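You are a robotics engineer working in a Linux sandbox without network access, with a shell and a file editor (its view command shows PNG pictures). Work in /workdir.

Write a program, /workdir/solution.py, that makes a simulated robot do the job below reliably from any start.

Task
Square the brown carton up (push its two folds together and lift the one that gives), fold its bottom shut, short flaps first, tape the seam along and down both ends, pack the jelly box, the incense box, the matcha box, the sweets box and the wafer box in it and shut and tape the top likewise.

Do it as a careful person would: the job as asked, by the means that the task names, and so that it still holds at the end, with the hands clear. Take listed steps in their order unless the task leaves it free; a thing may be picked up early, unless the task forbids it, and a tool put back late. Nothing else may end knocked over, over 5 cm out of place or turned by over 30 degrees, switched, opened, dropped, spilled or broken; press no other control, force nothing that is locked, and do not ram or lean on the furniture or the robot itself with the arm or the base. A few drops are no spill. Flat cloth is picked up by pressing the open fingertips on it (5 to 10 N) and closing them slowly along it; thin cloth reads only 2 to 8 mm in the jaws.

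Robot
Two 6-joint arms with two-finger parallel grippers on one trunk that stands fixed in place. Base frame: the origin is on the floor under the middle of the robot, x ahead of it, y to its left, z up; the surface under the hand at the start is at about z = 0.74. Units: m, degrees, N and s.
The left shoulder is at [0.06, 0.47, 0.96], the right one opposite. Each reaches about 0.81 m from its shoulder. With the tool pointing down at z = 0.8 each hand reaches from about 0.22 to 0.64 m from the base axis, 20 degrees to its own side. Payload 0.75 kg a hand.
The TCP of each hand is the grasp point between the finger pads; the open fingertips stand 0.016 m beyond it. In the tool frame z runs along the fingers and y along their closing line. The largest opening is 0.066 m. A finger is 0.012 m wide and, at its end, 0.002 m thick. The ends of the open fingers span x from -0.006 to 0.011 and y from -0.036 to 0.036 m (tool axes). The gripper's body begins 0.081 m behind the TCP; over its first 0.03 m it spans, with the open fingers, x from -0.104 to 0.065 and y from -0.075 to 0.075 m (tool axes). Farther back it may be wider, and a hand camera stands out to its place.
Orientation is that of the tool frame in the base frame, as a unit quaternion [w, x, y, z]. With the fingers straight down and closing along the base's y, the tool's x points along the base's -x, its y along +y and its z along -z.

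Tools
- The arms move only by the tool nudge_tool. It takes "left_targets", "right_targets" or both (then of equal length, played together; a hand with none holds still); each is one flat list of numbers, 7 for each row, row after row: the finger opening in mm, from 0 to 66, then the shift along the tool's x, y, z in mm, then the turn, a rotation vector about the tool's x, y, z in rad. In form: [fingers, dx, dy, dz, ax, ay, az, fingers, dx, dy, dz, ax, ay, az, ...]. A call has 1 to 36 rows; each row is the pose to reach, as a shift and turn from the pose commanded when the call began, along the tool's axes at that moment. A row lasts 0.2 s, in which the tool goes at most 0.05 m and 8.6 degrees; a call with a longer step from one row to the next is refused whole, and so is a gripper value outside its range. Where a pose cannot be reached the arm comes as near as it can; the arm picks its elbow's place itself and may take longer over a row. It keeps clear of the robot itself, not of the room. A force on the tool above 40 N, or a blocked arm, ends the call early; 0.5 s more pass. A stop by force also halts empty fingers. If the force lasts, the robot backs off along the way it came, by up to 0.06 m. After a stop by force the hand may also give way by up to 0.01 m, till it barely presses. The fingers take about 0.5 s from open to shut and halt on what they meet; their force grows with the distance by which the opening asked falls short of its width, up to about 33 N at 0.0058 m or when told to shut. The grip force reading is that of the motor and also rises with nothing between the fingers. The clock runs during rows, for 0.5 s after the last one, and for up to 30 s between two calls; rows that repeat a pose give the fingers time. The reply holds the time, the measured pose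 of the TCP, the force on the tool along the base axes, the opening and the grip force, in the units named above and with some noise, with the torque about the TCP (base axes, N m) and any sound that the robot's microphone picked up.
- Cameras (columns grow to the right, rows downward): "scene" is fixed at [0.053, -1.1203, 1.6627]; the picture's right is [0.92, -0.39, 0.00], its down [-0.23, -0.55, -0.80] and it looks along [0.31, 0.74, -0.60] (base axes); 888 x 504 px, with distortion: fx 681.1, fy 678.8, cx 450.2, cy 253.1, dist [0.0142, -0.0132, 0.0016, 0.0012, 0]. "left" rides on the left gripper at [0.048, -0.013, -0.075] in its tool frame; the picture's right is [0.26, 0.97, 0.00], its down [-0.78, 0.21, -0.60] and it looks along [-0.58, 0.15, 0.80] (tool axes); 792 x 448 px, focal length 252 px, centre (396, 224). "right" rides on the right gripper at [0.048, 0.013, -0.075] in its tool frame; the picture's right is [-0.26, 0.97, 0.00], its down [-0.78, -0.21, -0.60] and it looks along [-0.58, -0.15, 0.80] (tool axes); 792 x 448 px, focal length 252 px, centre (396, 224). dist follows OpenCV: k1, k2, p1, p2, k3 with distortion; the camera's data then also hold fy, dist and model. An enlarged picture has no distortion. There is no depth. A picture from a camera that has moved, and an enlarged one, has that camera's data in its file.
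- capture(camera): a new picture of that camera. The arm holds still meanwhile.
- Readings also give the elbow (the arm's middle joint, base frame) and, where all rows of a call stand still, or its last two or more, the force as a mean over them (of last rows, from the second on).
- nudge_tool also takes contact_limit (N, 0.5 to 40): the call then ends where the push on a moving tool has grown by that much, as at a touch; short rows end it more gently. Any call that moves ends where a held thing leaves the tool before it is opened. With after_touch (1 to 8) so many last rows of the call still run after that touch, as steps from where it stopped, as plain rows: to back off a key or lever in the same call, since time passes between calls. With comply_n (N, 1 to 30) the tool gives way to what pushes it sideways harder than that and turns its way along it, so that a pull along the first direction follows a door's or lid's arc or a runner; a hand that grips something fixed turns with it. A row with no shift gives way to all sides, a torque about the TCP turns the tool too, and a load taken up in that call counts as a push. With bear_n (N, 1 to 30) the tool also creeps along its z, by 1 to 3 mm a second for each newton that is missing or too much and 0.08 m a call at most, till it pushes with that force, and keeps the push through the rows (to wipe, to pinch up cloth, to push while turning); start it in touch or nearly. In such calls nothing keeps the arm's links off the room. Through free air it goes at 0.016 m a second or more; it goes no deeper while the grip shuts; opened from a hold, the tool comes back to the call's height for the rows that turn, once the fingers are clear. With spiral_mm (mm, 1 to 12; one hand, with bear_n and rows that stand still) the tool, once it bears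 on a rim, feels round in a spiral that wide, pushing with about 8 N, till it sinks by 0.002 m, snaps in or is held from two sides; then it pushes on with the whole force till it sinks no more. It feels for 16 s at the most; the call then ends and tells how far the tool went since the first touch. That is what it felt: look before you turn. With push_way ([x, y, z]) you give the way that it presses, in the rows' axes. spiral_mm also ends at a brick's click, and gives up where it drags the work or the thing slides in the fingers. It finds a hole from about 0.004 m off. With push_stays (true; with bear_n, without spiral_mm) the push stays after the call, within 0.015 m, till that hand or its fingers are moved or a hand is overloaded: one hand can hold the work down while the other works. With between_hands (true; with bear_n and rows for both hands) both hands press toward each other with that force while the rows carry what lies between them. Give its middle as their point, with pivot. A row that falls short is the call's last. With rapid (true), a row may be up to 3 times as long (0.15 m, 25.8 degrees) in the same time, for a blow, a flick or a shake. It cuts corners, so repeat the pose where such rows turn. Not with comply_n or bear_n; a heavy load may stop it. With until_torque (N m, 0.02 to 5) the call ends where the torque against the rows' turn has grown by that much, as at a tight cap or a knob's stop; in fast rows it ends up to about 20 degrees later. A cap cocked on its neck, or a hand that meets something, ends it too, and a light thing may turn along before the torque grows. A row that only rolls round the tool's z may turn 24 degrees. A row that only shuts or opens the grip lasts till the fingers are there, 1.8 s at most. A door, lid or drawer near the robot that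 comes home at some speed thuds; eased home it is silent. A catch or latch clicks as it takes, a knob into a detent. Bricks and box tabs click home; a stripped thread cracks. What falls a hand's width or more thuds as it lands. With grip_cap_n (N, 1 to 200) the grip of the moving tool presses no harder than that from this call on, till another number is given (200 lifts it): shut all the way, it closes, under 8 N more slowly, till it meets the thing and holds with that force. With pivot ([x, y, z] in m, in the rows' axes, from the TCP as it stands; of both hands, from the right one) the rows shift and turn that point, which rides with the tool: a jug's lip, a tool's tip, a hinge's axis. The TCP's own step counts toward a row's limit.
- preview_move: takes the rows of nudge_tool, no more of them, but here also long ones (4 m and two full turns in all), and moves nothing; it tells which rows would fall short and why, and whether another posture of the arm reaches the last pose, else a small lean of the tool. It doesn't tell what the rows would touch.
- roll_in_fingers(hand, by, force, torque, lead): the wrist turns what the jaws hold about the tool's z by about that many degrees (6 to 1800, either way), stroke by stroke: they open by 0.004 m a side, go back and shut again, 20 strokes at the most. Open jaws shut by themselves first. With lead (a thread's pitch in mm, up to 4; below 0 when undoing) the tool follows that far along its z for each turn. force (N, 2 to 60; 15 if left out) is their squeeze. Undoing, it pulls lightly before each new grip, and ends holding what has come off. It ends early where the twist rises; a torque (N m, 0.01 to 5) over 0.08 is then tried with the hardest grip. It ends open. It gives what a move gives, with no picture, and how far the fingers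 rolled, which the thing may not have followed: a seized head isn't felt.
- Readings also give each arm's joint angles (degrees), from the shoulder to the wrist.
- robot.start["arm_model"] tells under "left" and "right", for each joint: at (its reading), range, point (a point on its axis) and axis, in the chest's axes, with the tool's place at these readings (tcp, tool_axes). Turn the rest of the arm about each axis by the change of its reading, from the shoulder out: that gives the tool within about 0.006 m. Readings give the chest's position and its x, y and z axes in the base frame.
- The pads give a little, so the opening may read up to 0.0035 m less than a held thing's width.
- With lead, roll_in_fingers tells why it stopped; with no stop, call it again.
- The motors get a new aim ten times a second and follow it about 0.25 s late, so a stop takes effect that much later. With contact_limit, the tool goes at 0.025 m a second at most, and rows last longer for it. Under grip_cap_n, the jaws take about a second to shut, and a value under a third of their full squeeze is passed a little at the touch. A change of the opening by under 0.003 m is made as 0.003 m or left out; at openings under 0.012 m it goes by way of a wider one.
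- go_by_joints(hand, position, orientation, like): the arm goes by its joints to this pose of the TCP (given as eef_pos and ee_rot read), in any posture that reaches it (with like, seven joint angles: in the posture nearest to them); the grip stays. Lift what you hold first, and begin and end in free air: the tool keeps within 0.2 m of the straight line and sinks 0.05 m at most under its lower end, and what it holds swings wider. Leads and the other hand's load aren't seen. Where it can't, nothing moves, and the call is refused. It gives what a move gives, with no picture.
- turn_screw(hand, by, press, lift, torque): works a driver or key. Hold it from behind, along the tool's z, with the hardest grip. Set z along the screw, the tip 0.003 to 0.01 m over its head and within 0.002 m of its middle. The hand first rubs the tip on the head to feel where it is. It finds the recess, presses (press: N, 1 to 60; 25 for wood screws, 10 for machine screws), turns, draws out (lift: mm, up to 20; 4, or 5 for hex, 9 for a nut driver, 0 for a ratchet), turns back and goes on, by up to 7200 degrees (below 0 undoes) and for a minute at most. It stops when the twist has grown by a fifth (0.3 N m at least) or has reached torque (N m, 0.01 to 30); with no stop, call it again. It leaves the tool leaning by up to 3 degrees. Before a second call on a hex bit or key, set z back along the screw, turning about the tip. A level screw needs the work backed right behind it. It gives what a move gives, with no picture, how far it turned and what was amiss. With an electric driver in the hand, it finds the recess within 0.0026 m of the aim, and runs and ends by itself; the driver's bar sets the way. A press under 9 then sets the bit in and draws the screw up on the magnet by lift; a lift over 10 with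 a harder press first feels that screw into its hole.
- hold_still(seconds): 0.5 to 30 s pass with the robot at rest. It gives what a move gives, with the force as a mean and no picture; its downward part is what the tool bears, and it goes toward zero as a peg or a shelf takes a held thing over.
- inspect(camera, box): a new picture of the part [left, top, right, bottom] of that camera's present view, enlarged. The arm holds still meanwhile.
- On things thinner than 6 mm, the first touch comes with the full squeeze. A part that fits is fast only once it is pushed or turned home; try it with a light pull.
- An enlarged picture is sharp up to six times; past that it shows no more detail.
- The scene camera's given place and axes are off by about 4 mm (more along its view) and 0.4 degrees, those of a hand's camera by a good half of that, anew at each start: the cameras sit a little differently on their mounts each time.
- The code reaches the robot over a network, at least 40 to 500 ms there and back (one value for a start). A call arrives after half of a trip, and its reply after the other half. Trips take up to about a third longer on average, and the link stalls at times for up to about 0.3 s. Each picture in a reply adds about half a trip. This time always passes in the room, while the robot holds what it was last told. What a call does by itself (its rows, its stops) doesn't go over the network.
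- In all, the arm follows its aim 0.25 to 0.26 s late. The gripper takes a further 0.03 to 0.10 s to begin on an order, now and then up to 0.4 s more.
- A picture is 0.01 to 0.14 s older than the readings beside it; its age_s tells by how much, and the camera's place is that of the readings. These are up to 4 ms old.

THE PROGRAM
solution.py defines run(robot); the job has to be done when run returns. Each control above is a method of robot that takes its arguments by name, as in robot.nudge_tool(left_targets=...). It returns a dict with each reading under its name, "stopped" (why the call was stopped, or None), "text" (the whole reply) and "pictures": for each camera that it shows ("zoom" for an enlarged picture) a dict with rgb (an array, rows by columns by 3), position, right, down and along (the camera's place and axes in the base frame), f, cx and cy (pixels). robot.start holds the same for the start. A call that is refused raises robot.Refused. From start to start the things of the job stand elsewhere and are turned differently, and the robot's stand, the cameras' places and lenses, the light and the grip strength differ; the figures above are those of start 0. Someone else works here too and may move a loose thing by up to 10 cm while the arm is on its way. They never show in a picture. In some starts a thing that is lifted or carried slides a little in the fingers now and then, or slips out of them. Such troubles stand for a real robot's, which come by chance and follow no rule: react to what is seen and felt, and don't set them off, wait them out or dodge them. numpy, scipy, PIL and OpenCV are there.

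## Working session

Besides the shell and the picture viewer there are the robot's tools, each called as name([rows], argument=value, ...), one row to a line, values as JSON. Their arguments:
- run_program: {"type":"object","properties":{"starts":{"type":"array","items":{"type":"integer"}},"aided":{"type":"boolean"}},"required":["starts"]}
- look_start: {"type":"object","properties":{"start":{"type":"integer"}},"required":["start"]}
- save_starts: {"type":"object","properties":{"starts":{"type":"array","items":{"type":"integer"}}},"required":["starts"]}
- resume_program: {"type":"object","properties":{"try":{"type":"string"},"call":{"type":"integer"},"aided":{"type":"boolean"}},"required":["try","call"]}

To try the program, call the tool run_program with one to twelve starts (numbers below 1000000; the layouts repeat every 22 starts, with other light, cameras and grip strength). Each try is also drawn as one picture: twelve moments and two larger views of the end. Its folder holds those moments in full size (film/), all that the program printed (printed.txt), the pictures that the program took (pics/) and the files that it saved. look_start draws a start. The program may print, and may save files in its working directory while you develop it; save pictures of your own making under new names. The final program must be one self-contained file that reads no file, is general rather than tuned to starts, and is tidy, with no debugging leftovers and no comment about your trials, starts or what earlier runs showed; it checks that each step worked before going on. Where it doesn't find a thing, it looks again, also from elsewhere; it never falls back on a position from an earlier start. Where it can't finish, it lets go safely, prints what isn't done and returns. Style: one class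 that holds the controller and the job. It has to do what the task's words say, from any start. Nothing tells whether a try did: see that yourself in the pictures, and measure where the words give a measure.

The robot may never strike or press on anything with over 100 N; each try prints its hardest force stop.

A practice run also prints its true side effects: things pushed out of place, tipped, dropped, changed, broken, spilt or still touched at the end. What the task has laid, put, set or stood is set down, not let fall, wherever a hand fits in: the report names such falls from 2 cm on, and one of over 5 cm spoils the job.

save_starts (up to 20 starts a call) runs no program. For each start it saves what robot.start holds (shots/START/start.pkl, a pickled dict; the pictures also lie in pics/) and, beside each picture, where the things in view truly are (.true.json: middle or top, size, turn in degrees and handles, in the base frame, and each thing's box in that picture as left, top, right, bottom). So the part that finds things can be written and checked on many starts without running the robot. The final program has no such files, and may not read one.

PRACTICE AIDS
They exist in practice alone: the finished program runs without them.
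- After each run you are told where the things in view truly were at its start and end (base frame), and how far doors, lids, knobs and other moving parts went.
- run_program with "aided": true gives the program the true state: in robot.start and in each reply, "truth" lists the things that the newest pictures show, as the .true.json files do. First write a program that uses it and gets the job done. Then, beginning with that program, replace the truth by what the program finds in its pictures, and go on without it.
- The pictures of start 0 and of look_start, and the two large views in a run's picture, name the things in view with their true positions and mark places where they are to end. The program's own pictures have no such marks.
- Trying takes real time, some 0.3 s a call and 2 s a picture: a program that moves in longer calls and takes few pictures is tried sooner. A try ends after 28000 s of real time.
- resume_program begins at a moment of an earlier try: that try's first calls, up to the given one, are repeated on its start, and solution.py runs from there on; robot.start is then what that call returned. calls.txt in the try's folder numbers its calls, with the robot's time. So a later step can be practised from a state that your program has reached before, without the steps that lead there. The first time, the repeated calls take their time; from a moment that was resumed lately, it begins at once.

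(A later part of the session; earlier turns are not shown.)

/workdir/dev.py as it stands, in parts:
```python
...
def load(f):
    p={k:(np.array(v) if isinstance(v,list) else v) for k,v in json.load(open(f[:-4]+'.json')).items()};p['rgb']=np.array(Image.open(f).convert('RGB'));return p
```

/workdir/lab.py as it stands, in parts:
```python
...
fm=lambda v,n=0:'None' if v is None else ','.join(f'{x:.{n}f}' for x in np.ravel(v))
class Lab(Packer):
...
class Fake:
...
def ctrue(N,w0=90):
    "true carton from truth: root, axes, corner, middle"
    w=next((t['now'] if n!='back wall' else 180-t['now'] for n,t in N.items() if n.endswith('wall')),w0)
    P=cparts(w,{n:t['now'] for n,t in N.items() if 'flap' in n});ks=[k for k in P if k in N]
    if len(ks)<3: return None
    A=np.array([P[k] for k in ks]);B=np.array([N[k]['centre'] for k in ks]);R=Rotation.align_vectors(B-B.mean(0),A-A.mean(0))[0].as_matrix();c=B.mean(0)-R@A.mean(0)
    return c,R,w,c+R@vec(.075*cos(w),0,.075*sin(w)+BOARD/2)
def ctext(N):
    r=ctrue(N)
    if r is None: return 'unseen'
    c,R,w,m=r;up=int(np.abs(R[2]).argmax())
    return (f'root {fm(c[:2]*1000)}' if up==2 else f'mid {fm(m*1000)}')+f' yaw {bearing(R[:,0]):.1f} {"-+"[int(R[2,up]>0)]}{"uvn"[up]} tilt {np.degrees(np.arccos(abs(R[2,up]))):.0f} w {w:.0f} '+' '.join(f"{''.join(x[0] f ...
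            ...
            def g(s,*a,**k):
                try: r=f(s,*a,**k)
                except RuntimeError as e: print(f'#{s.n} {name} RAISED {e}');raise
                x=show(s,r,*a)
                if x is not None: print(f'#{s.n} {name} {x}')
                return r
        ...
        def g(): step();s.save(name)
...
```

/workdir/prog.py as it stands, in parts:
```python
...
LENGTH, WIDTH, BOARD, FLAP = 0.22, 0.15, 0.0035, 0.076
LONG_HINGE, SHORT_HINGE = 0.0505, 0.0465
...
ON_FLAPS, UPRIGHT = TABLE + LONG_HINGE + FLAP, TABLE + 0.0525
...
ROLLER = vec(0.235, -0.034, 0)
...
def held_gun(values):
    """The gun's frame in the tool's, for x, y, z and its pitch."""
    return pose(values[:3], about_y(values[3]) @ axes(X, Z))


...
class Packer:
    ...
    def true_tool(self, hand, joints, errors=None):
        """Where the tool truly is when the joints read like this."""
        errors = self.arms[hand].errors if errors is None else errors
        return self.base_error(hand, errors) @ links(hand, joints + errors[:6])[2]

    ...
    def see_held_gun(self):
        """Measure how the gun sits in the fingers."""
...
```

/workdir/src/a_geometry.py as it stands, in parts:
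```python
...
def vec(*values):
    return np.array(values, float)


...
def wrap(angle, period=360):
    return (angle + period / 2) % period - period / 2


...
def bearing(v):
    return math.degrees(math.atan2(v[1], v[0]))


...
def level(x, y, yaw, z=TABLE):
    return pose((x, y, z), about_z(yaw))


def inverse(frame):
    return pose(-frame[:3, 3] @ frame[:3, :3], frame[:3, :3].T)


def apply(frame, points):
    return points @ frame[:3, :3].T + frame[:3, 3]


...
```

View /workdir/v/a.png

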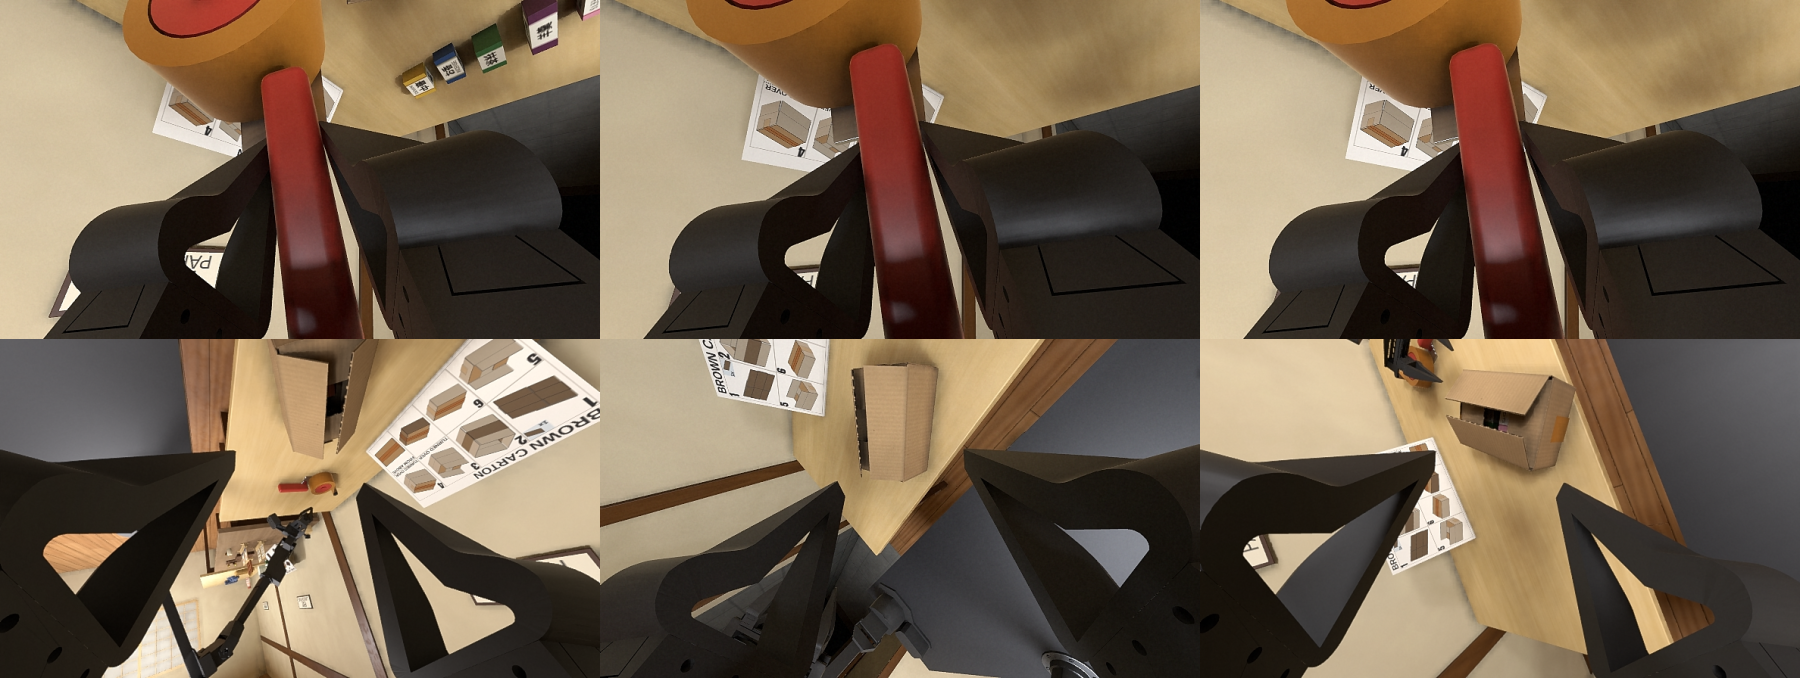

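```bash
cd /workdir && sed -n '/^#803/,/^#820/p' runs/117_start10/log.txt | cut -c1-120; grep -n "TAPE_PATH = " -A12 src/a_geometry.py | cut -c1-130; cat > /tmp/a.py <<'E'
from lab import *
for d in sorted(glob.glob('runs/11[47]_start*')):
    L=open(d+'/log.txt').read()
    for m in re.finditer(r'#(\d+) see_held_gun[^\n]*th ([\d.]+)[^\n]*\n(?:   ![^\n]*\n)*#\d+ roll_tape start (\w*)',L):
        v=pickle.load(open(glob.glob(f'{d}/v{int(m[1]):04d}*')[0],'rb'));N={k:v['truth'][k] for k in v['now']};r=ctrue(N);g=N.get('red tape gun')
        if r is None or g is None or r[3][2]>.83: continue
        c,R,w,mid=r;F=level(*mid[:2],wrap(bearing(R[:,0])+40,180)-40,mid[2]+.053)
        H=apply(inverse(F),vec(*g['handles'][0]));C=apply(inverse(F),vec(*g['centre']))
        print(d[5:],m[1],'H',fm(H*1000),'C',fm(C*1000),'th',m[2],m[3],ctext(N).split('w ')[-1][-36:])
E
python - < /tmp/a.py
```

```text
#803 see_held_gun H -12,-1,-32 th 40.9 a 0.4 o 21.8 est -14,-0,-34 40.4
   !805 heard: rip, rip, snap, rip
#805 roll_tape start rrsr
#806 roll_tape first end r
   !807 heard: snap
#810 roll_tape seam 
#811 roll_tape second end 
#820 put_gun_back at 530,-525,1 true 528,-527,769,1.0 tilt 0
370:TAPE_PATH = {
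371-    'approach': ((150, 35, 75), (135, -50, 85)),
372-    'start': ((125, -50, 85), (87, -50, 85), (87, -30, 85)),
373-    'first end': ((87, -5, 85), (90, 5, 85), (98, 13, 85), (100, 23, 83), (92, 16, 81), (88, 2, 79),
374-                  (30, -2, 72)),
375-    'seam': ((-40, -8, 50), (-95, -14, 24), (-110, -18, 20), (-130, -16, 18), (-146, -10, 18),
376-             (-162, -3, 18)),
377-    'second end': ((-112, -3, 18), (-103, -5, 18), (-102, -40, 23)),
378-    'leave': ((-145, -43, 24), (-180, -45, 35), (-180, 50, 45), (-100, 125, 45))}
379-
380-
381-def lying_gun(values):
382-    return placed(level(*values, TABLE + GUN_HEIGHT), GUN)
114_start100 594 H 120,3,265 C 159,1,179 th 36.9 rsr  bt=87 fb=90 ft=85 lt=90 rb=90 rt=90
114_start208 621 H 122,3,268 C 162,4,182 th 35.9 rsr  bt=86 fb=90 ft=82 lt=89 rb=90 rt=90
114_start210 647 H 122,4,260 C 163,2,174 th 36.4 rsr  bb=90 bt=87 fb=90 ft=86 lt=90 rt=90
114_start211 682 H 123,5,267 C 163,5,180 th 36.1 rsr  bb=90 bt=86 ft=84 lt=90 rb=90 rt=90
114_start211 716 H 120,4,266 C 159,5,179 th 36.6 rsr  bb=90 bt=90 ft=90 lt=90 rb=90 rt=90
114_start212 604 H 122,4,267 C 162,1,181 th 44.3 rsr  bt=84 fb=90 ft=81 lt=90 rb=90 rt=90
114_start213 600 H 123,1,264 C 163,-1,177 th 37.1 rsr  bb=90 bt=85 fb=90 ft=81 lt=89 rt=89
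114_start214 604 H 122,2,264 C 162,-0,178 th 38.2 rsr  bb=90 bt=88 ft=86 lt=90 rb=90 rt=90
114_start215 616 H 121,2,266 C 161,-1,180 th 38.3 rsr  bt=87 fb=90 ft=85 lb=90 lt=90 rt=90
114_start216 583 H 119,2,265 C 160,1,179 th 37.0 rsr  bt=86 fb=90 ft=83 lt=90 rb=90 rt=90
117_start10 803 H 123,3,254 C 162,-2,168 th 40.9 rrsr  bt=86 fb=90 ft=82 lb=90 lt=90 rt=90
117_start10 851 H 123,5,257 C 163,-1,171 th 41.2 rrsr  bb=90 bt=86 fb=90 ft=83 lt=90 rt=90
117_start10 898 H 123,1,253 C 163,-3,167 th 41.0 rrsr  bt=86 fb=90 ft=82 lb=90 lt=90 rt=90
117_start10 946 H 123,3,258 C 163,1,172 th 40.6 rsr  bt=86 fb=90 ft=83 lb=90 lt=90 rt=90
117_start10 995 H 122,4,252 C 161,-1,166 th 40.0 rrsr  bb=90 bt=86 fb=90 ft=82 lt=90 rt=90
117_start11 691 H 122,0,268 C 162,-2,181 th 44.0 rsr  bt=88 fb=90 ft=87 lt=90 rb=90 rt=90
117_start12 699 H 120,4,267 C 161,4,181 th 36.7 rsr  bb=90 bt=86 ft=84 lt=90 rb=90 rt=90
117_start13 695 H 119,5,264 C 159,3,177 th 36.8 rsr  bt=87 fb=90 ft=84 lt=90 rb=90 rt=90
117_start3 705 H 122,3,265 C 163,1,178 th 37.9 rsr  bb=90 bt=87 fb=90 ft=84 lt=90 rt=90
117_start7 736 H 121,4,264 C 161,7,178 th 33.5 rsr  bb=90 bt=87 ft=85 lt=90 rb=90 rt=90
117_start9 740 H 121,4,265 C 161,2,179 th 38.3 rsr  bt=87 fb=90 ft=84 lt=90 rb=90 rt=90
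117_start9 779 H 122,2,264 C 162,-0,177 th 38.2 rsr  bt=90 fb=90 ft=90 lt=90 rb=90 rt=90
```

```bash
cd /workdir; cat > /tmp/a.py <<'E'
from lab import *
for d in ['114_start100','114_start210','114_start212','117_start11','117_start12','117_start10']:
    L=open(f'runs/{d}/log.txt').read();s=Lab(None,d+':shut2')
    for m in list(re.finditer(r'#(\d+) see_held_gun[^\n]*est ([-\d,]+) ([\d.]+)\n(?:   ![^\n]*\n)*#\d+ roll_tape start (\w*)',L))[:3]:
        v=pickle.load(open(glob.glob(f'runs/{d}/v{int(m[1]):04d}*')[0],'rb'));N={k:v['truth'][k] for k in v['now']};r=ctrue(N);g=N.get('red tape gun')
        if r is None or g is None: continue
        c,R,w,mid=r;hgt=UPRIGHT if mid[2]<.83 else ON_FLAPS;F=level(*mid[:2],wrap(bearing(R[:,0])+40,180)-40,hgt+LONG_HINGE+BOARD)
        G_=held_gun(vec(*[float(x)/1000 for x in m[2].split(',')],float(m[3])));T=s.true_tool('right',v['joints'])@G_
        print(d,m[1],'top' if hgt==UPRIGHT else 'bot','roller by readings',fm(apply(inverse(F)@T,ROLLER)*1000),'H est-true',fm((T[:3,3]-g['handles'][0])@F[:3,:3]*1000),'q',fm(v['joints']),m[4])
E
python - < /tmp/a.py
```

```text
114_start100 298 bot roller by readings 148,-1,25 H est-true 3,-0,1 q 31,4,76,-0,62,-26 r
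114_start100 594 top roller by readings 147,0,29 H est-true 1,0,1 q 31,3,92,-2,48,-24 rsr
114_start210 352 bot roller by readings 151,-2,26 H est-true 2,1,2 q 30,3,77,1,60,-26 r
114_start210 647 top roller by readings 150,-0,25 H est-true 2,1,3 q 31,3,92,-2,49,-24 rsr
114_start212 341 bot roller by readings 143,3,29 H est-true -5,2,0 q 28,2,82,5,53,-27 r
114_start212 604 top roller by readings 143,3,31 H est-true -5,2,1 q 29,1,97,4,39,-27 rsr
117_start11 359 bot roller by readings 145,-9,22 H est-true -2,-5,1 q 27,0,84,10,51,-31 r
117_start11 691 top roller by readings 146,-8,32 H est-true -2,-6,1 q 27,-0,98,12,37,-33 rsr
117_start12 368 bot roller by readings 151,4,30 H est-true 2,2,1 q 30,3,77,-0,61,-25 r
117_start12 699 top roller by readings 149,6,31 H est-true 3,2,2 q 30,3,92,-0,47,-25 rsr
117_start10 425 bot roller by readings 146,-7,23 H est-true -0,-0,1 q 30,5,75,0,66,-28 r
117_start10 803 top roller by readings 145,-8,19 H est-true -1,1,3 q 30,3,94,2,45,-29 rrsr
117_start10 851 top roller by readings 147,-7,22 H est-true -0,1,3 q 30,3,92,1,46,-27 rrsr
```

```bash
cd /workdir && wc -l src/*.py && cat src/h_tape.py
```

```text
   398 src/a_geometry.py
   356 src/a_vision.py
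   427 src/b_control.py
   181 src/c_calibrate.py
   332 src/e_boxes.py
   261 src/f_square.py
   254 src/g_fold.py
   222 src/h_tape.py
   269 src/i_pack.py
    47 src/z_job.py
  2747 total

    # ------------------------------------------------------------ taping

    def gun_way(self, place):
        """The way down to the gun at a place, a little askew where the wrist needs it."""
        ways = []
        for roll, flatter in itertools.product((0, 4, -4, 8, -8), (0, 10, 20)):
            tool = place @ GUN_GRIP @ pose((0, 0, 0), about_z(roll))
            ways.append([shifted(tool, height * Z) @ pose((0, 0, 0), about_y(flatter * height / 0.13))
                         for height in (0.13, 0.05, 0)])
        return self.best_way('right', ways, WIDE, 'gun')

    def handy_place(self, place):
        """The place nearest to this one at which the hand can come down behind the lying gun."""
        others, yaw = self.obstacles('gun'), bearing(place[:, 0])
        options = [level(*place[:2, 3] + (dx, dy), turned, place[2, 3])
                   for dx in (0, 0.02, 0.04, 0.06, 0.09, -0.04) for dy in (0, -0.04, -0.1)
                   for turned in (yaw, yaw + 10, 5)]
        for option in sorted(options, key=lambda option: steps(place, option, 0.002, 1)):
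            if (self.is_open('right', self.gun_way(option), WIDE, ['gun']) and (
                    steps(place, option, 0.002, 1) == 1
                    or distance(outline_points(placed(option, GUN + GUN_NOSE), 3), others) > 0.01)):
                return option
        return place

    def note_gun(self, place):
        self.gun = place
        self.things['gun'] = placed(place, GUN + GUN_NOSE)

    def slide_gun(self, goal):
        """Pinch the gun's handle from above, and slide it over the table."""
        stops, ways = [self.gun, goal], []
        if steps(*stops, 1, 40) > 1:
            stops[1:1] = [pose(GUN_TURNING_PLACE, stop[:3, :3]) for stop in stops]
        for facing, tilt in itertools.product((X, -X), (0, 15, -15)):
            tools = [place @ tips_at(vec(0.035, 0, -0.012), leaning(facing, tilt)) for place in filled(stops)]
            ways.append([shifted(tools[0], 0.08 * Z), *tools, shifted(tools[-1], 0.08 * Z)])
        way = self.best_way('right', ways, 0.05, 'gun')
        self.enter({'right': way}, 0.05)
        self.move('right', way[1], speed=0.08)
        self.grip('right', 0, grip_cap_n=200)
        self.move('right', *way[2:-1], speed=0.05, turn=20, hold=1)
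        self.note_gun(goal)
        self.grip('right', 0.05)
        self.move('right', way[-1])

    def take_gun(self):
        """Grip the gun's handle so that its rear comes to bear on the palm, and lift it."""
        self.go_home('left')
        if 'gun' not in self.things:
            self.find_gun()
        if steps(self.gun, self.handy_place(self.gun), 0.002, 1) > 1:
            self.find_gun()
            self.borrow_gun()
            self.slide_gun(self.handy_place(self.gun))
        way, planned = self.gun_way(self.gun), self.gun
        self.enter({'right': way}, WIDE)
        for station in way[1:]:
            if not self.spot_gun(self.picture('right'), self.gun, 0.024, 10):
                del self.things['gun']
            if 'gun' not in self.things or steps(planned, self.gun, 0.012, 4) > 1:
                raise RuntimeError('the tape gun is not where it was')
            self.move('right', self.gun @ inverse(planned) @ station, speed=0.08, hold=1)
        self.borrow_gun()
        self.grip('right', 0, grip_cap_n=200)
        self.wait(1)
        del self.things['gun']
        self.note_held_gun(GUN_IN_HAND)
        self.arms['right'].origin = self.aim('right')
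        self.check_gun()
        self.move('right', *way[1::-1], speed=0.06)
        self.see_held_gun()

    def borrow_gun(self):
        """Note where the gun belongs, which is a new place only if someone else has moved it."""
        if not self.gun_out and (self.gun_home is None or steps(self.gun_home, self.gun, 0.035, 20) > 1):
            self.gun_home = self.gun
        self.gun_out = True

    def note_held_gun(self, values):
        self.gun_in_hand = held_gun(values)
        self.arms['right'].load = placed(self.gun_in_hand, GUN + GUN_NOSE)

    def has_gun(self):
        return len(self.arms['right'].load) > 1 and 0.012 < self.read_opening('right') < 0.028

    def check_gun(self):
        if not self.has_gun():
            raise RuntimeError('the tape gun is not in the fingers')

    def see_held_gun(self):
        """Measure how the gun sits in the fingers."""
        self.check_gun()
        view, tool = self.picture('right'), self.tool('right')
        fits = [fit(lambda values: placed(tool @ held_gun(values), GUN[::-1]),
                    GUN_IN_HAND + np.r_[slide * held_gun(GUN_IN_HAND)[:3, 0], pitch],
                    (0.004, 0.0015, 0.004, 3), [view], windows=(0.008, 0.005, 0.003, 0.002))
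                for slide in (0, -0.006, 0.006, -0.012, 0.012) for pitch in (0, 4, -4)]
        best = max(fits, key=lambda found: found.share - 0.004 * norm(
            (found.values - GUN_IN_HAND) * (1000, 1000, 1000, 1)))
        if best.share > 0.6:
            self.note_held_gun(best.values * (1, 0, 1, 1))

    def put_gun_back(self, above):
        """Lay the gun down nose first, so that it turns level in the fingers."""
        place = self.handy_place(self.gun_home)
        way = self.gun_way(place)
        self.enter({'right': way})
        self.move('right', way[1])
        self.check_gun()
        self.move('right', shifted(way[2], above * Z), speed=0.04, hold=1)
        self.arms['right'].load = []
        self.note_gun(place)
        self.grip('right', 0.05)
        self.move('right', *way[1::-1])
        if not self.spot_gun(self.picture('right'), place, 0.024, 10):
            self.find_gun()

    def stow_gun(self):
        """Put the gun back where it lay, or slide it there if it has slipped."""
        for attempt in range(6):
            if not self.gun_out:
                return
            try:
                if self.has_gun():
                    self.put_gun_back(0.003 + 0.003 * attempt)
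                else:
                    self.find_gun()
                    if steps(self.gun, self.gun_home, 0.025, 15) > 1:
                        self.slide_gun(self.gun_home)
                        continue
                self.gun_out = steps(self.gun, self.gun_home, 0.025, 15) > 1
            except RuntimeError as trouble:
                self.recover(trouble)
        if self.gun_out:
            raise TimeoutError('the tape gun could not be put back')

    def tape_way(self, carton, *stages):
        """The right hand's poses for these stages of the roller's path."""
        grip = pose(-ROLLER) @ inverse(self.gun_in_hand)
        return [carton @ pose(vec(along, 0, above) / 1000 + (LONG_HINGE + BOARD) * Z,
                              about_y(dip) @ axes(-Y, X)) @ grip
                for stage in stages for along, above, dip in TAPE_PATH[stage]]

    @staticmethod
    def holding_way(carton):
        """The left hand's way: astride of the seam to keep it shut, then beside it."""
        top = LONG_HINGE + BOARD
        astride = [tips_at(vec(-0.05, 0, top + above), leaning(-X, 35)) for above in (0.07, -0.012, 0.04)]
        beside = [tips_at(vec(-0.04, 0.056, top + above), leaning(heading(131), 40))
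                  for above in (0.03, -0.018)]
        return [carton @ tool for tool in astride + beside] + [
            carton @ shifted(beside[0], 0.06 * Z + 0.05 * heading(131))]

    def taping_place(self):
        """A place for the carton at which both hands can follow their ways."""
        def ease(place):
            carton = level(*place, self.height)
            way = self.tape_way(carton, *TAPE_PATH)
            least, joints = self.entry('right', way)
            if joints is None:
                return -9
            gun = outline_points([p for tool in way for p in placed(tool @ self.gun_in_hand, GUN + GUN_NOSE)])
            return min(least, self.entry('left', self.holding_way(carton))[0],
                       distance(gun, self.obstacles('carton')) * 500, 8)
        return max((vec(x, y, yaw) for yaw in (-40, -32) for x in (0.385, 0.405)
                    for y in (-0.14, -0.12, -0.17)), key=ease)

    def roll_tape(self, stage):
        """Take the roller through a stage, and give the sounds that the tape made."""
        self.sounds = []
        self.move('right', *self.tape_way(self.carton, stage), speed=0.03, turn=12)
        return self.sounds

    def run_gun(self):
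        """Run the gun up one end, along the seam and down the other end, and part the tape."""
        self.take_gun()
        holding = self.holding_way(self.carton)
        self.enter({'right': self.tape_way(self.carton, *TAPE_PATH)})
        self.enter({'left': holding}, WIDE)
        self.move('left', holding[1], speed=0.05)
        self.see_held_gun()
        self.move('right', *self.tape_way(self.carton, 'approach'))
        self.roll_tape('start')
        up = self.roll_tape('first end')
        self.move('left', holding[2])
        self.arms['left'].opening = 0
        self.move('left', *holding[3:5], speed=0.08)
        along, down = self.roll_tape('seam'), self.roll_tape('second end')
        self.one_strip = set(up) == set(along) == set(down[:1]) == {'rip'}
        self.move('right', *self.tape_way(self.carton, 'leave'), speed=0.06, turn=20)
        self.expect(near=88, far=88, left=88, right=88)
        self.move('left', holding[5])

    def lay_tape(self):
        self.shut_end()
        self.gun_in_hand = held_gun(GUN_IN_HAND)
        self.bring_carton(self.taping_place())
        try:
            self.run_gun()
        except RuntimeError as trouble:
            self.recover(trouble)
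        self.stow_gun()

    def has_tail(self, hand):
        """Whether the tape runs well down the end that faces this hand."""
        out = SIDE[hand] * self.carton[:3, 0]
        view = self.look(hand, self.carton[:3, 3] + out * LENGTH / 2,
                         bearing(-out) - 30 * (hand == 'right'), 38, 0.3, 0.6)
        contrasts = np.fmax.reduce([tape_contrasts([view], self.carton, np.array(
            [(SIDE[hand] * 0.114, across, LONG_HINGE + BOARD - depth)
             for depth in np.linspace(0.018, 0.038, 6)]))[0] for across in (-0.012, 0, 0.012)])
        return np.sum(contrasts > 0.15) >= 5

    def tape_end(self):
        """Tape the upper end, and again if no single strip runs from one end down the other."""
        for _ in range(3):
            self.taped = self.one_strip = False
            self.persist('tape the seam', self.lay_tape, lambda: self.taped, 5)
            if self.one_strip and all(map(self.has_tail, HANDS)):
                return
        print('The tape may not reach far enough down one end.')
```

```bash
cd /workdir && cat src/i_pack.py
```

```text
    # ------------------------------------------------------------ turning over and packing

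    @staticmethod
    def at_end(hand, tilt, press):
        """Open fingers against the hand's own end wall, around a point on the carton's axis."""
        out = SIDE[hand] * X
        rotation = leaning(-out, -tilt)
        return tips_at(out * (0.1145 - press) - 0.003 * rotation[:, 0], rotation, 0.016)

    def turning_way(self, hand, place, press=0.006):
        """A hand's way when the carton is lifted by its ends and rolled over about its length."""
        def at(height, turned, tilt, depth=press):
            return level(*place, height) @ pose((0, 0, 0), spin(turned * X)) @ self.at_end(hand, tilt, depth)
        first, last = at(0.832, 0, 79, -0.02), at(0.829, -180, 98, -0.02)
        return [shifted(first, 0.1 * Z), first, at(0.832, 0, 79), at(0.872, 0, 85),
                *(at(0.955, turned, 90) for turned in np.linspace(0, -180, 7)),
                at(0.869, -180, 98), at(0.829, -180, 98), last, shifted(last, 0.14 * Z)]

    def squeeze(self):
        """By how much, together, the carton's ends keep the hands from where they aim."""
        return sum((self.tool(hand) - self.aim(hand))[:3, 3] @ self.carton[:3, 0] * SIDE[hand]
                   for hand in HANDS)

    def roll_carton(self):
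        """Roll the carton from its open flaps onto its taped bottom, under an even squeeze."""
        places = [vec(x, y, -90) for y in (-0.13, -0.15, -0.17) for x in (0.37, 0.39)]
        self.bring_carton(next((place for place in places if all(
            self.is_open(hand, self.turning_way(hand, place), WIDE, ['carton']) for hand in HANDS)),
            places[-1]))
        place, press = self.standing[:3], 0.005
        ways = {hand: self.turning_way(hand, place) for hand in HANDS}
        self.enter(ways, WIDE)
        self.stretch(ways, 1, 2)
        for first, last in ((2, 3), (2, 3), (2, 3), (3, 4), (4, 5), (5, 7), (7, 9), (9, 11), (11, 13)):
            ways = {hand: self.turning_way(hand, place, press) for hand in HANDS}
            self.stretch(ways, first, last, speed=0.05, turn=35)
            press += 0.4 * (0.013 - self.squeeze())
            if press > 0.02:
                raise RuntimeError('the carton is not between the hands')
        self.note_standing(UPRIGHT, vec(*place, 90, 0, 0, 0, 0))
        self.stretch(ways, 13, 14, speed=0.04)
        self.stretch(ways, 14)

    def turn_over(self):
        self.persist('turn the carton over', self.roll_carton, lambda: self.height == UPRIGHT)

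    def splay_long_flaps(self):
        """Bend both long flaps outward at once, to make room for a hand between them."""
        ways = {}
        for hand, name in zip(HANDS, ('far', 'near')):
            rotation = leaning(-SIDE[hand] * X, -35)
            arc = [self.at_flap(name, angle, rotation, 0.055, -0.008, -SIDE[hand] * 0.01)
                   for angle in (18, 0, -25, -50, -75, -40, -10)]
            ways[hand] = [shifted(arc[0], 0.06 * Z), *arc,
                          shifted(arc[-1], 0.08 * Z + 0.06 * SIDE[hand] * self.carton[:3, 0])]
        self.enter(ways, 0)
        self.stretch(ways, 1, 6, speed=0.05)
        self.wait(3)
        self.expect(near=-30, far=-30)
        self.stretch(ways, 6, speed=0.08)

    def over_floor(self, along, above, turn=0):
        """The left hand upright in the carton, its tips so far along it and above its floor."""
        return self.carton @ tips_at(vec(along, -0.008, above - SHORT_HINGE + 0.0015),
                                     about_z(turn) @ leaning(-Y, 0))

    def lift_for(self, name):
        """How high above the carton's floor a box is to lie."""
        *_, one, other, last = PACKING
        return max(self.boxes[one].size[2], self.boxes[other].size[2]) - 0.001 if name == last else 0

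    def in_carton(self, name):
        """How far along and across the carton a box lies, and how far it is from lying across."""
        box = self.boxes[name]
        return (*apply(inverse(self.carton), box.frame[:3, 3])[:2],
                wrap(box.values[2] - self.standing[2] - 90, 180))

    def is_inside(self, name):
        return name in self.things and self.boxes[name].base > TABLE and not self.boxes[name].under

    def is_packed(self, name):
        (along, _, askew), goal = self.in_carton(name), PACKING[name]
        return (self.is_inside(name) and abs(askew) < 15
                and abs(along - goal) < (0.008 if abs(goal) > 0.05 else 0.012))

    def can_push(self, name):
        (along, _, askew), goal = self.in_carton(name), PACKING[name]
        return abs(goal) > 0.05 and along * np.sign(goal) > 0.01 and abs(askew) < 30

    def see_packed(self, name):
        """Look into the carton from above for this box, and on the table for any that is lost."""
        self.enter({'left': [self.over_floor(-0.002, 0.195, -15), self.over_floor(0, 0.02)]}, WIDE)
        views, box = [trace_lines(self.picture('left'))], self.boxes[name]
        found = search(functools.partial(standing_carton, UPRIGHT), self.standing, (0.1, 0.1, 12),
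                       (0.008, 0.008, 4), views, self.obstacles('carton'), line_scores)[1]
        if not self.is_at(found[:3], 0.012):
            raise RuntimeError('the carton has moved')
        if self.is_inside(name) and not self.spot_box(name, views, box.values, (0.036, 0.06, 30),
                                                      box.base, [box.size]):
            del self.things[name]
        if name not in self.things:
            any(self.spot_box(name, views, self.standing[:3], (0.06, 0.1, 90), FLOOR + lift)
                for lift in (self.lift_for(name), 0.033, 0))
        if any(other not in self.things for other in BOXES):
            self.find_boxes()

    def lay_box(self, name):
        """Lay the held box across the carton, as near to its place as the hand gets."""
        size, lift = self.boxes[name].size, self.lift_for(name)
        along = np.clip(PACKING[name], -0.028, 0.028)
        rest = lift + size[2] / 2 + self.arms['left'].load[0].pose[2, 3] - 0.014
        over, down = self.over_floor(along, rest + 0.042), self.over_floor(along, rest + 0.004)
        self.move('left', over, speed=0.08)
        self.move('left', down, speed=0.04, hold=1)
        self.arms['left'].load = []
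        self.note_box(name, size, vec(*down[:2, 3], self.standing[2] + 90), FLOOR + lift)
        self.grip('left', min(self.read_opening('left') + 0.009, WIDE), grip_cap_n=200)
        self.move('left', over, speed=0.06)
        self.grip('left', WIDE)
        self.move('left', *self.way_in(along)[::-1])

    def way_in(self, along):
        return [self.over_floor(-0.02, 0.212), self.over_floor(np.clip(along, -0.028, 0.005), 0.11)]

    def packing_grip(self, name):
        """A grip from straight above in which the left hand can take a box, or None."""
        box, hull = self.boxes[name], np.concatenate(hand_hulls('left', WIDE))
        grips = [shifted(grip, (box.size[2] / 2 - 0.014) * Z) for grip in self.box_grips()[:2]]
        grips.sort(key=lambda grip: -distance(apply(box.frame @ grip, hull), self.things['carton']))
        for self.cramped, grip in itertools.product((False, True), grips):
            if self.can_hold('left', name, grip):
                return grip
        return None

    def pack_box(self, name, grip):
        if self.take_box('left', name, grip):
            way = self.way_in(PACKING[name])
            self.shift('left', 0.06 * Z, speed=0.1)
            self.enter({'left': way + [self.over_floor(0, 0.02)]})
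            self.check_hold('left', name)
            self.move('left', way[1], speed=0.08)
            self.lay_box(name)

    def reseat_box(self, name):
        """Take up a box that lies amiss in the carton, if the hand gets at it, and lay it again."""
        box, (along, _, askew) = self.boxes[name], self.in_carton(name)
        others = [p for other in BOXES if other != name and self.is_inside(other)
                  and self.boxes[other].base > box.base - 0.01 for p in self.things[other]]
        if (abs(along) > 0.034 or abs(askew) > 30
                or distance(outline_points(self.things[name], 5), others) < 0.006):
            return
        rest, turn = box.base - FLOOR + box.size[2] - 0.014, np.clip(askew, -12, 12)
        along = np.clip(along, -0.028, 0.028)
        over, down = (self.over_floor(along, rest + above, turn) for above in (0.042, 0.002))
        self.enter({'left': self.way_in(along) + [down]}, min(box.size[1] + 0.014, WIDE))
        self.move('left', self.way_in(along)[1], over, speed=0.08)
        self.move('left', down, speed=0.04, hold=1)
        self.hold_box('left', name)
        self.move('left', over, speed=0.06)
        self.lay_box(name)

    def steadying_way(self):
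        """The right hand's way to the corner of a long flap, by which it holds the carton still."""
        ways = []
        for name, steep, side in itertools.product(('far', 'near'), (45, 60, 30), (1, -1)):
            out, angle = Y if name == 'far' else -Y, self.flap(name)
            up = Z * cos(angle) - out * sin(angle)
            rotation = axes(-X * cos(steep) - up * sin(steep), side * up)
            pinch = self.at_flap(name, angle, rotation, 0.05, BOARD / 2, 0.08)
            ways.append([pinch @ pose(-0.07 * Z), pinch])
        return self.best_way('right', ways, 0.04)

    def push_box(self, name):
        """Push a packed box along the floor to its place, at the last by opening the fingers."""
        along, goal, size = self.in_carton(name)[0], PACKING[name], self.boxes[name].size
        side, rest = np.sign(goal - along), 0.022
        behind = np.clip(along - side * (size[1] / 2 + 0.018), -0.026, 0.026)
        face = goal - side * (size[1] / 2 + 0.006)
        reach = np.clip(face, -0.023, 0.023)
        steadying = self.steadying_way()
        self.enter({'right': steadying}, 0.04)
        self.move('right', steadying[1], speed=0.06)
        self.pinch_card('right')
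        self.arms['left'].opening = 0
        self.move('left', self.way_in(behind)[1], self.over_floor(behind, rest + 0.045))
        self.move('left', self.over_floor(behind, rest), speed=0.06)
        self.move('left', self.over_floor(reach, rest), speed=0.04)
        for opening in np.linspace(0, min(2 * abs(face - reach), WIDE), 5)[1:]:
            self.grip('left', opening)
        self.move('left', self.over_floor(reach - side * 0.004, rest + 0.045), speed=0.06)
        self.move('left', *self.way_in(0)[::-1])
        self.grip('right', 0.03)
        self.move('right', steadying[0])
        self.note_box(name, size, self.boxes[name].values + (goal - along) * self.carton[:3, 0],
                      self.boxes[name].base)

    def open_top(self):
        self.bring_carton(BENCH[UPRIGHT])
        self.persist('splay the long flaps', self.splay_long_flaps,
                     lambda: max(self.flap('near'), self.flap('far')) < -20)

    @contextlib.contextmanager
    def with_contents(self):
        """While the carton is looked at and moved, the boxes that are in it go along."""
        inside = {name: inverse(self.carton) @ self.boxes[name].frame
                  for name in BOXES if self.is_inside(name)}
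        for name in inside:
            del self.things[name]
        try:
            yield
        finally:
            for name, frame in inside.items():
                frame, box = self.carton @ frame, self.boxes[name]
                self.note_box(name, box.size, vec(*frame[:2, 3], bearing(frame[:, 0])), box.base)

    def fetch_box(self, name, failures):
        """Take a step that makes a box easier to take, with the carton out of the way if need be."""
        step = None
        if sum(failures.values()) < 5:
            with contextlib.suppress(RuntimeError):
                step = self.plan_parking([name], failures)
        if step:
            step()
            return
        failures.clear()
        with self.with_contents():
            self.bring_carton(SIDING, 0.03)
        self.park_boxes()
        with self.with_contents():
            self.open_top()

    def advance_box(self, name, failures):
        """Take the next step that brings a box toward its place in the carton."""
        if not self.is_inside(name):
            grip = self.packing_grip(name)
            if grip is None:
                self.fetch_box(name, failures)
            else:
                self.pack_box(name, grip)
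        elif self.can_push(name):
            self.push_box(name)
        else:
            self.reseat_box(name)

    def pack(self):
        """Pack the boxes, four side by side and one on top, clear of the flaps' way."""
        self.open_top()
        lost = False
        for name in PACKING:
            retouches, failures = 0, collections.Counter()
            for _ in range(16):
                try:
                    if lost:
                        with self.with_contents():
                            self.see_standing()
                            self.open_top()
                    else:
                        self.advance_box(name, failures)
                    self.see_packed(name)
                    lost, retouches = False, retouches + self.is_inside(name)
                except RuntimeError as trouble:
                    self.recover(trouble)
                    lost = True
                if not lost and (self.is_packed(name) or self.is_inside(name) and retouches > 3):
                    break
            else:
                raise TimeoutError(f'the {name} box could not be packed')
        self.things = {name: shape for name, shape in self.things.items() if name not in BOXES}
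```

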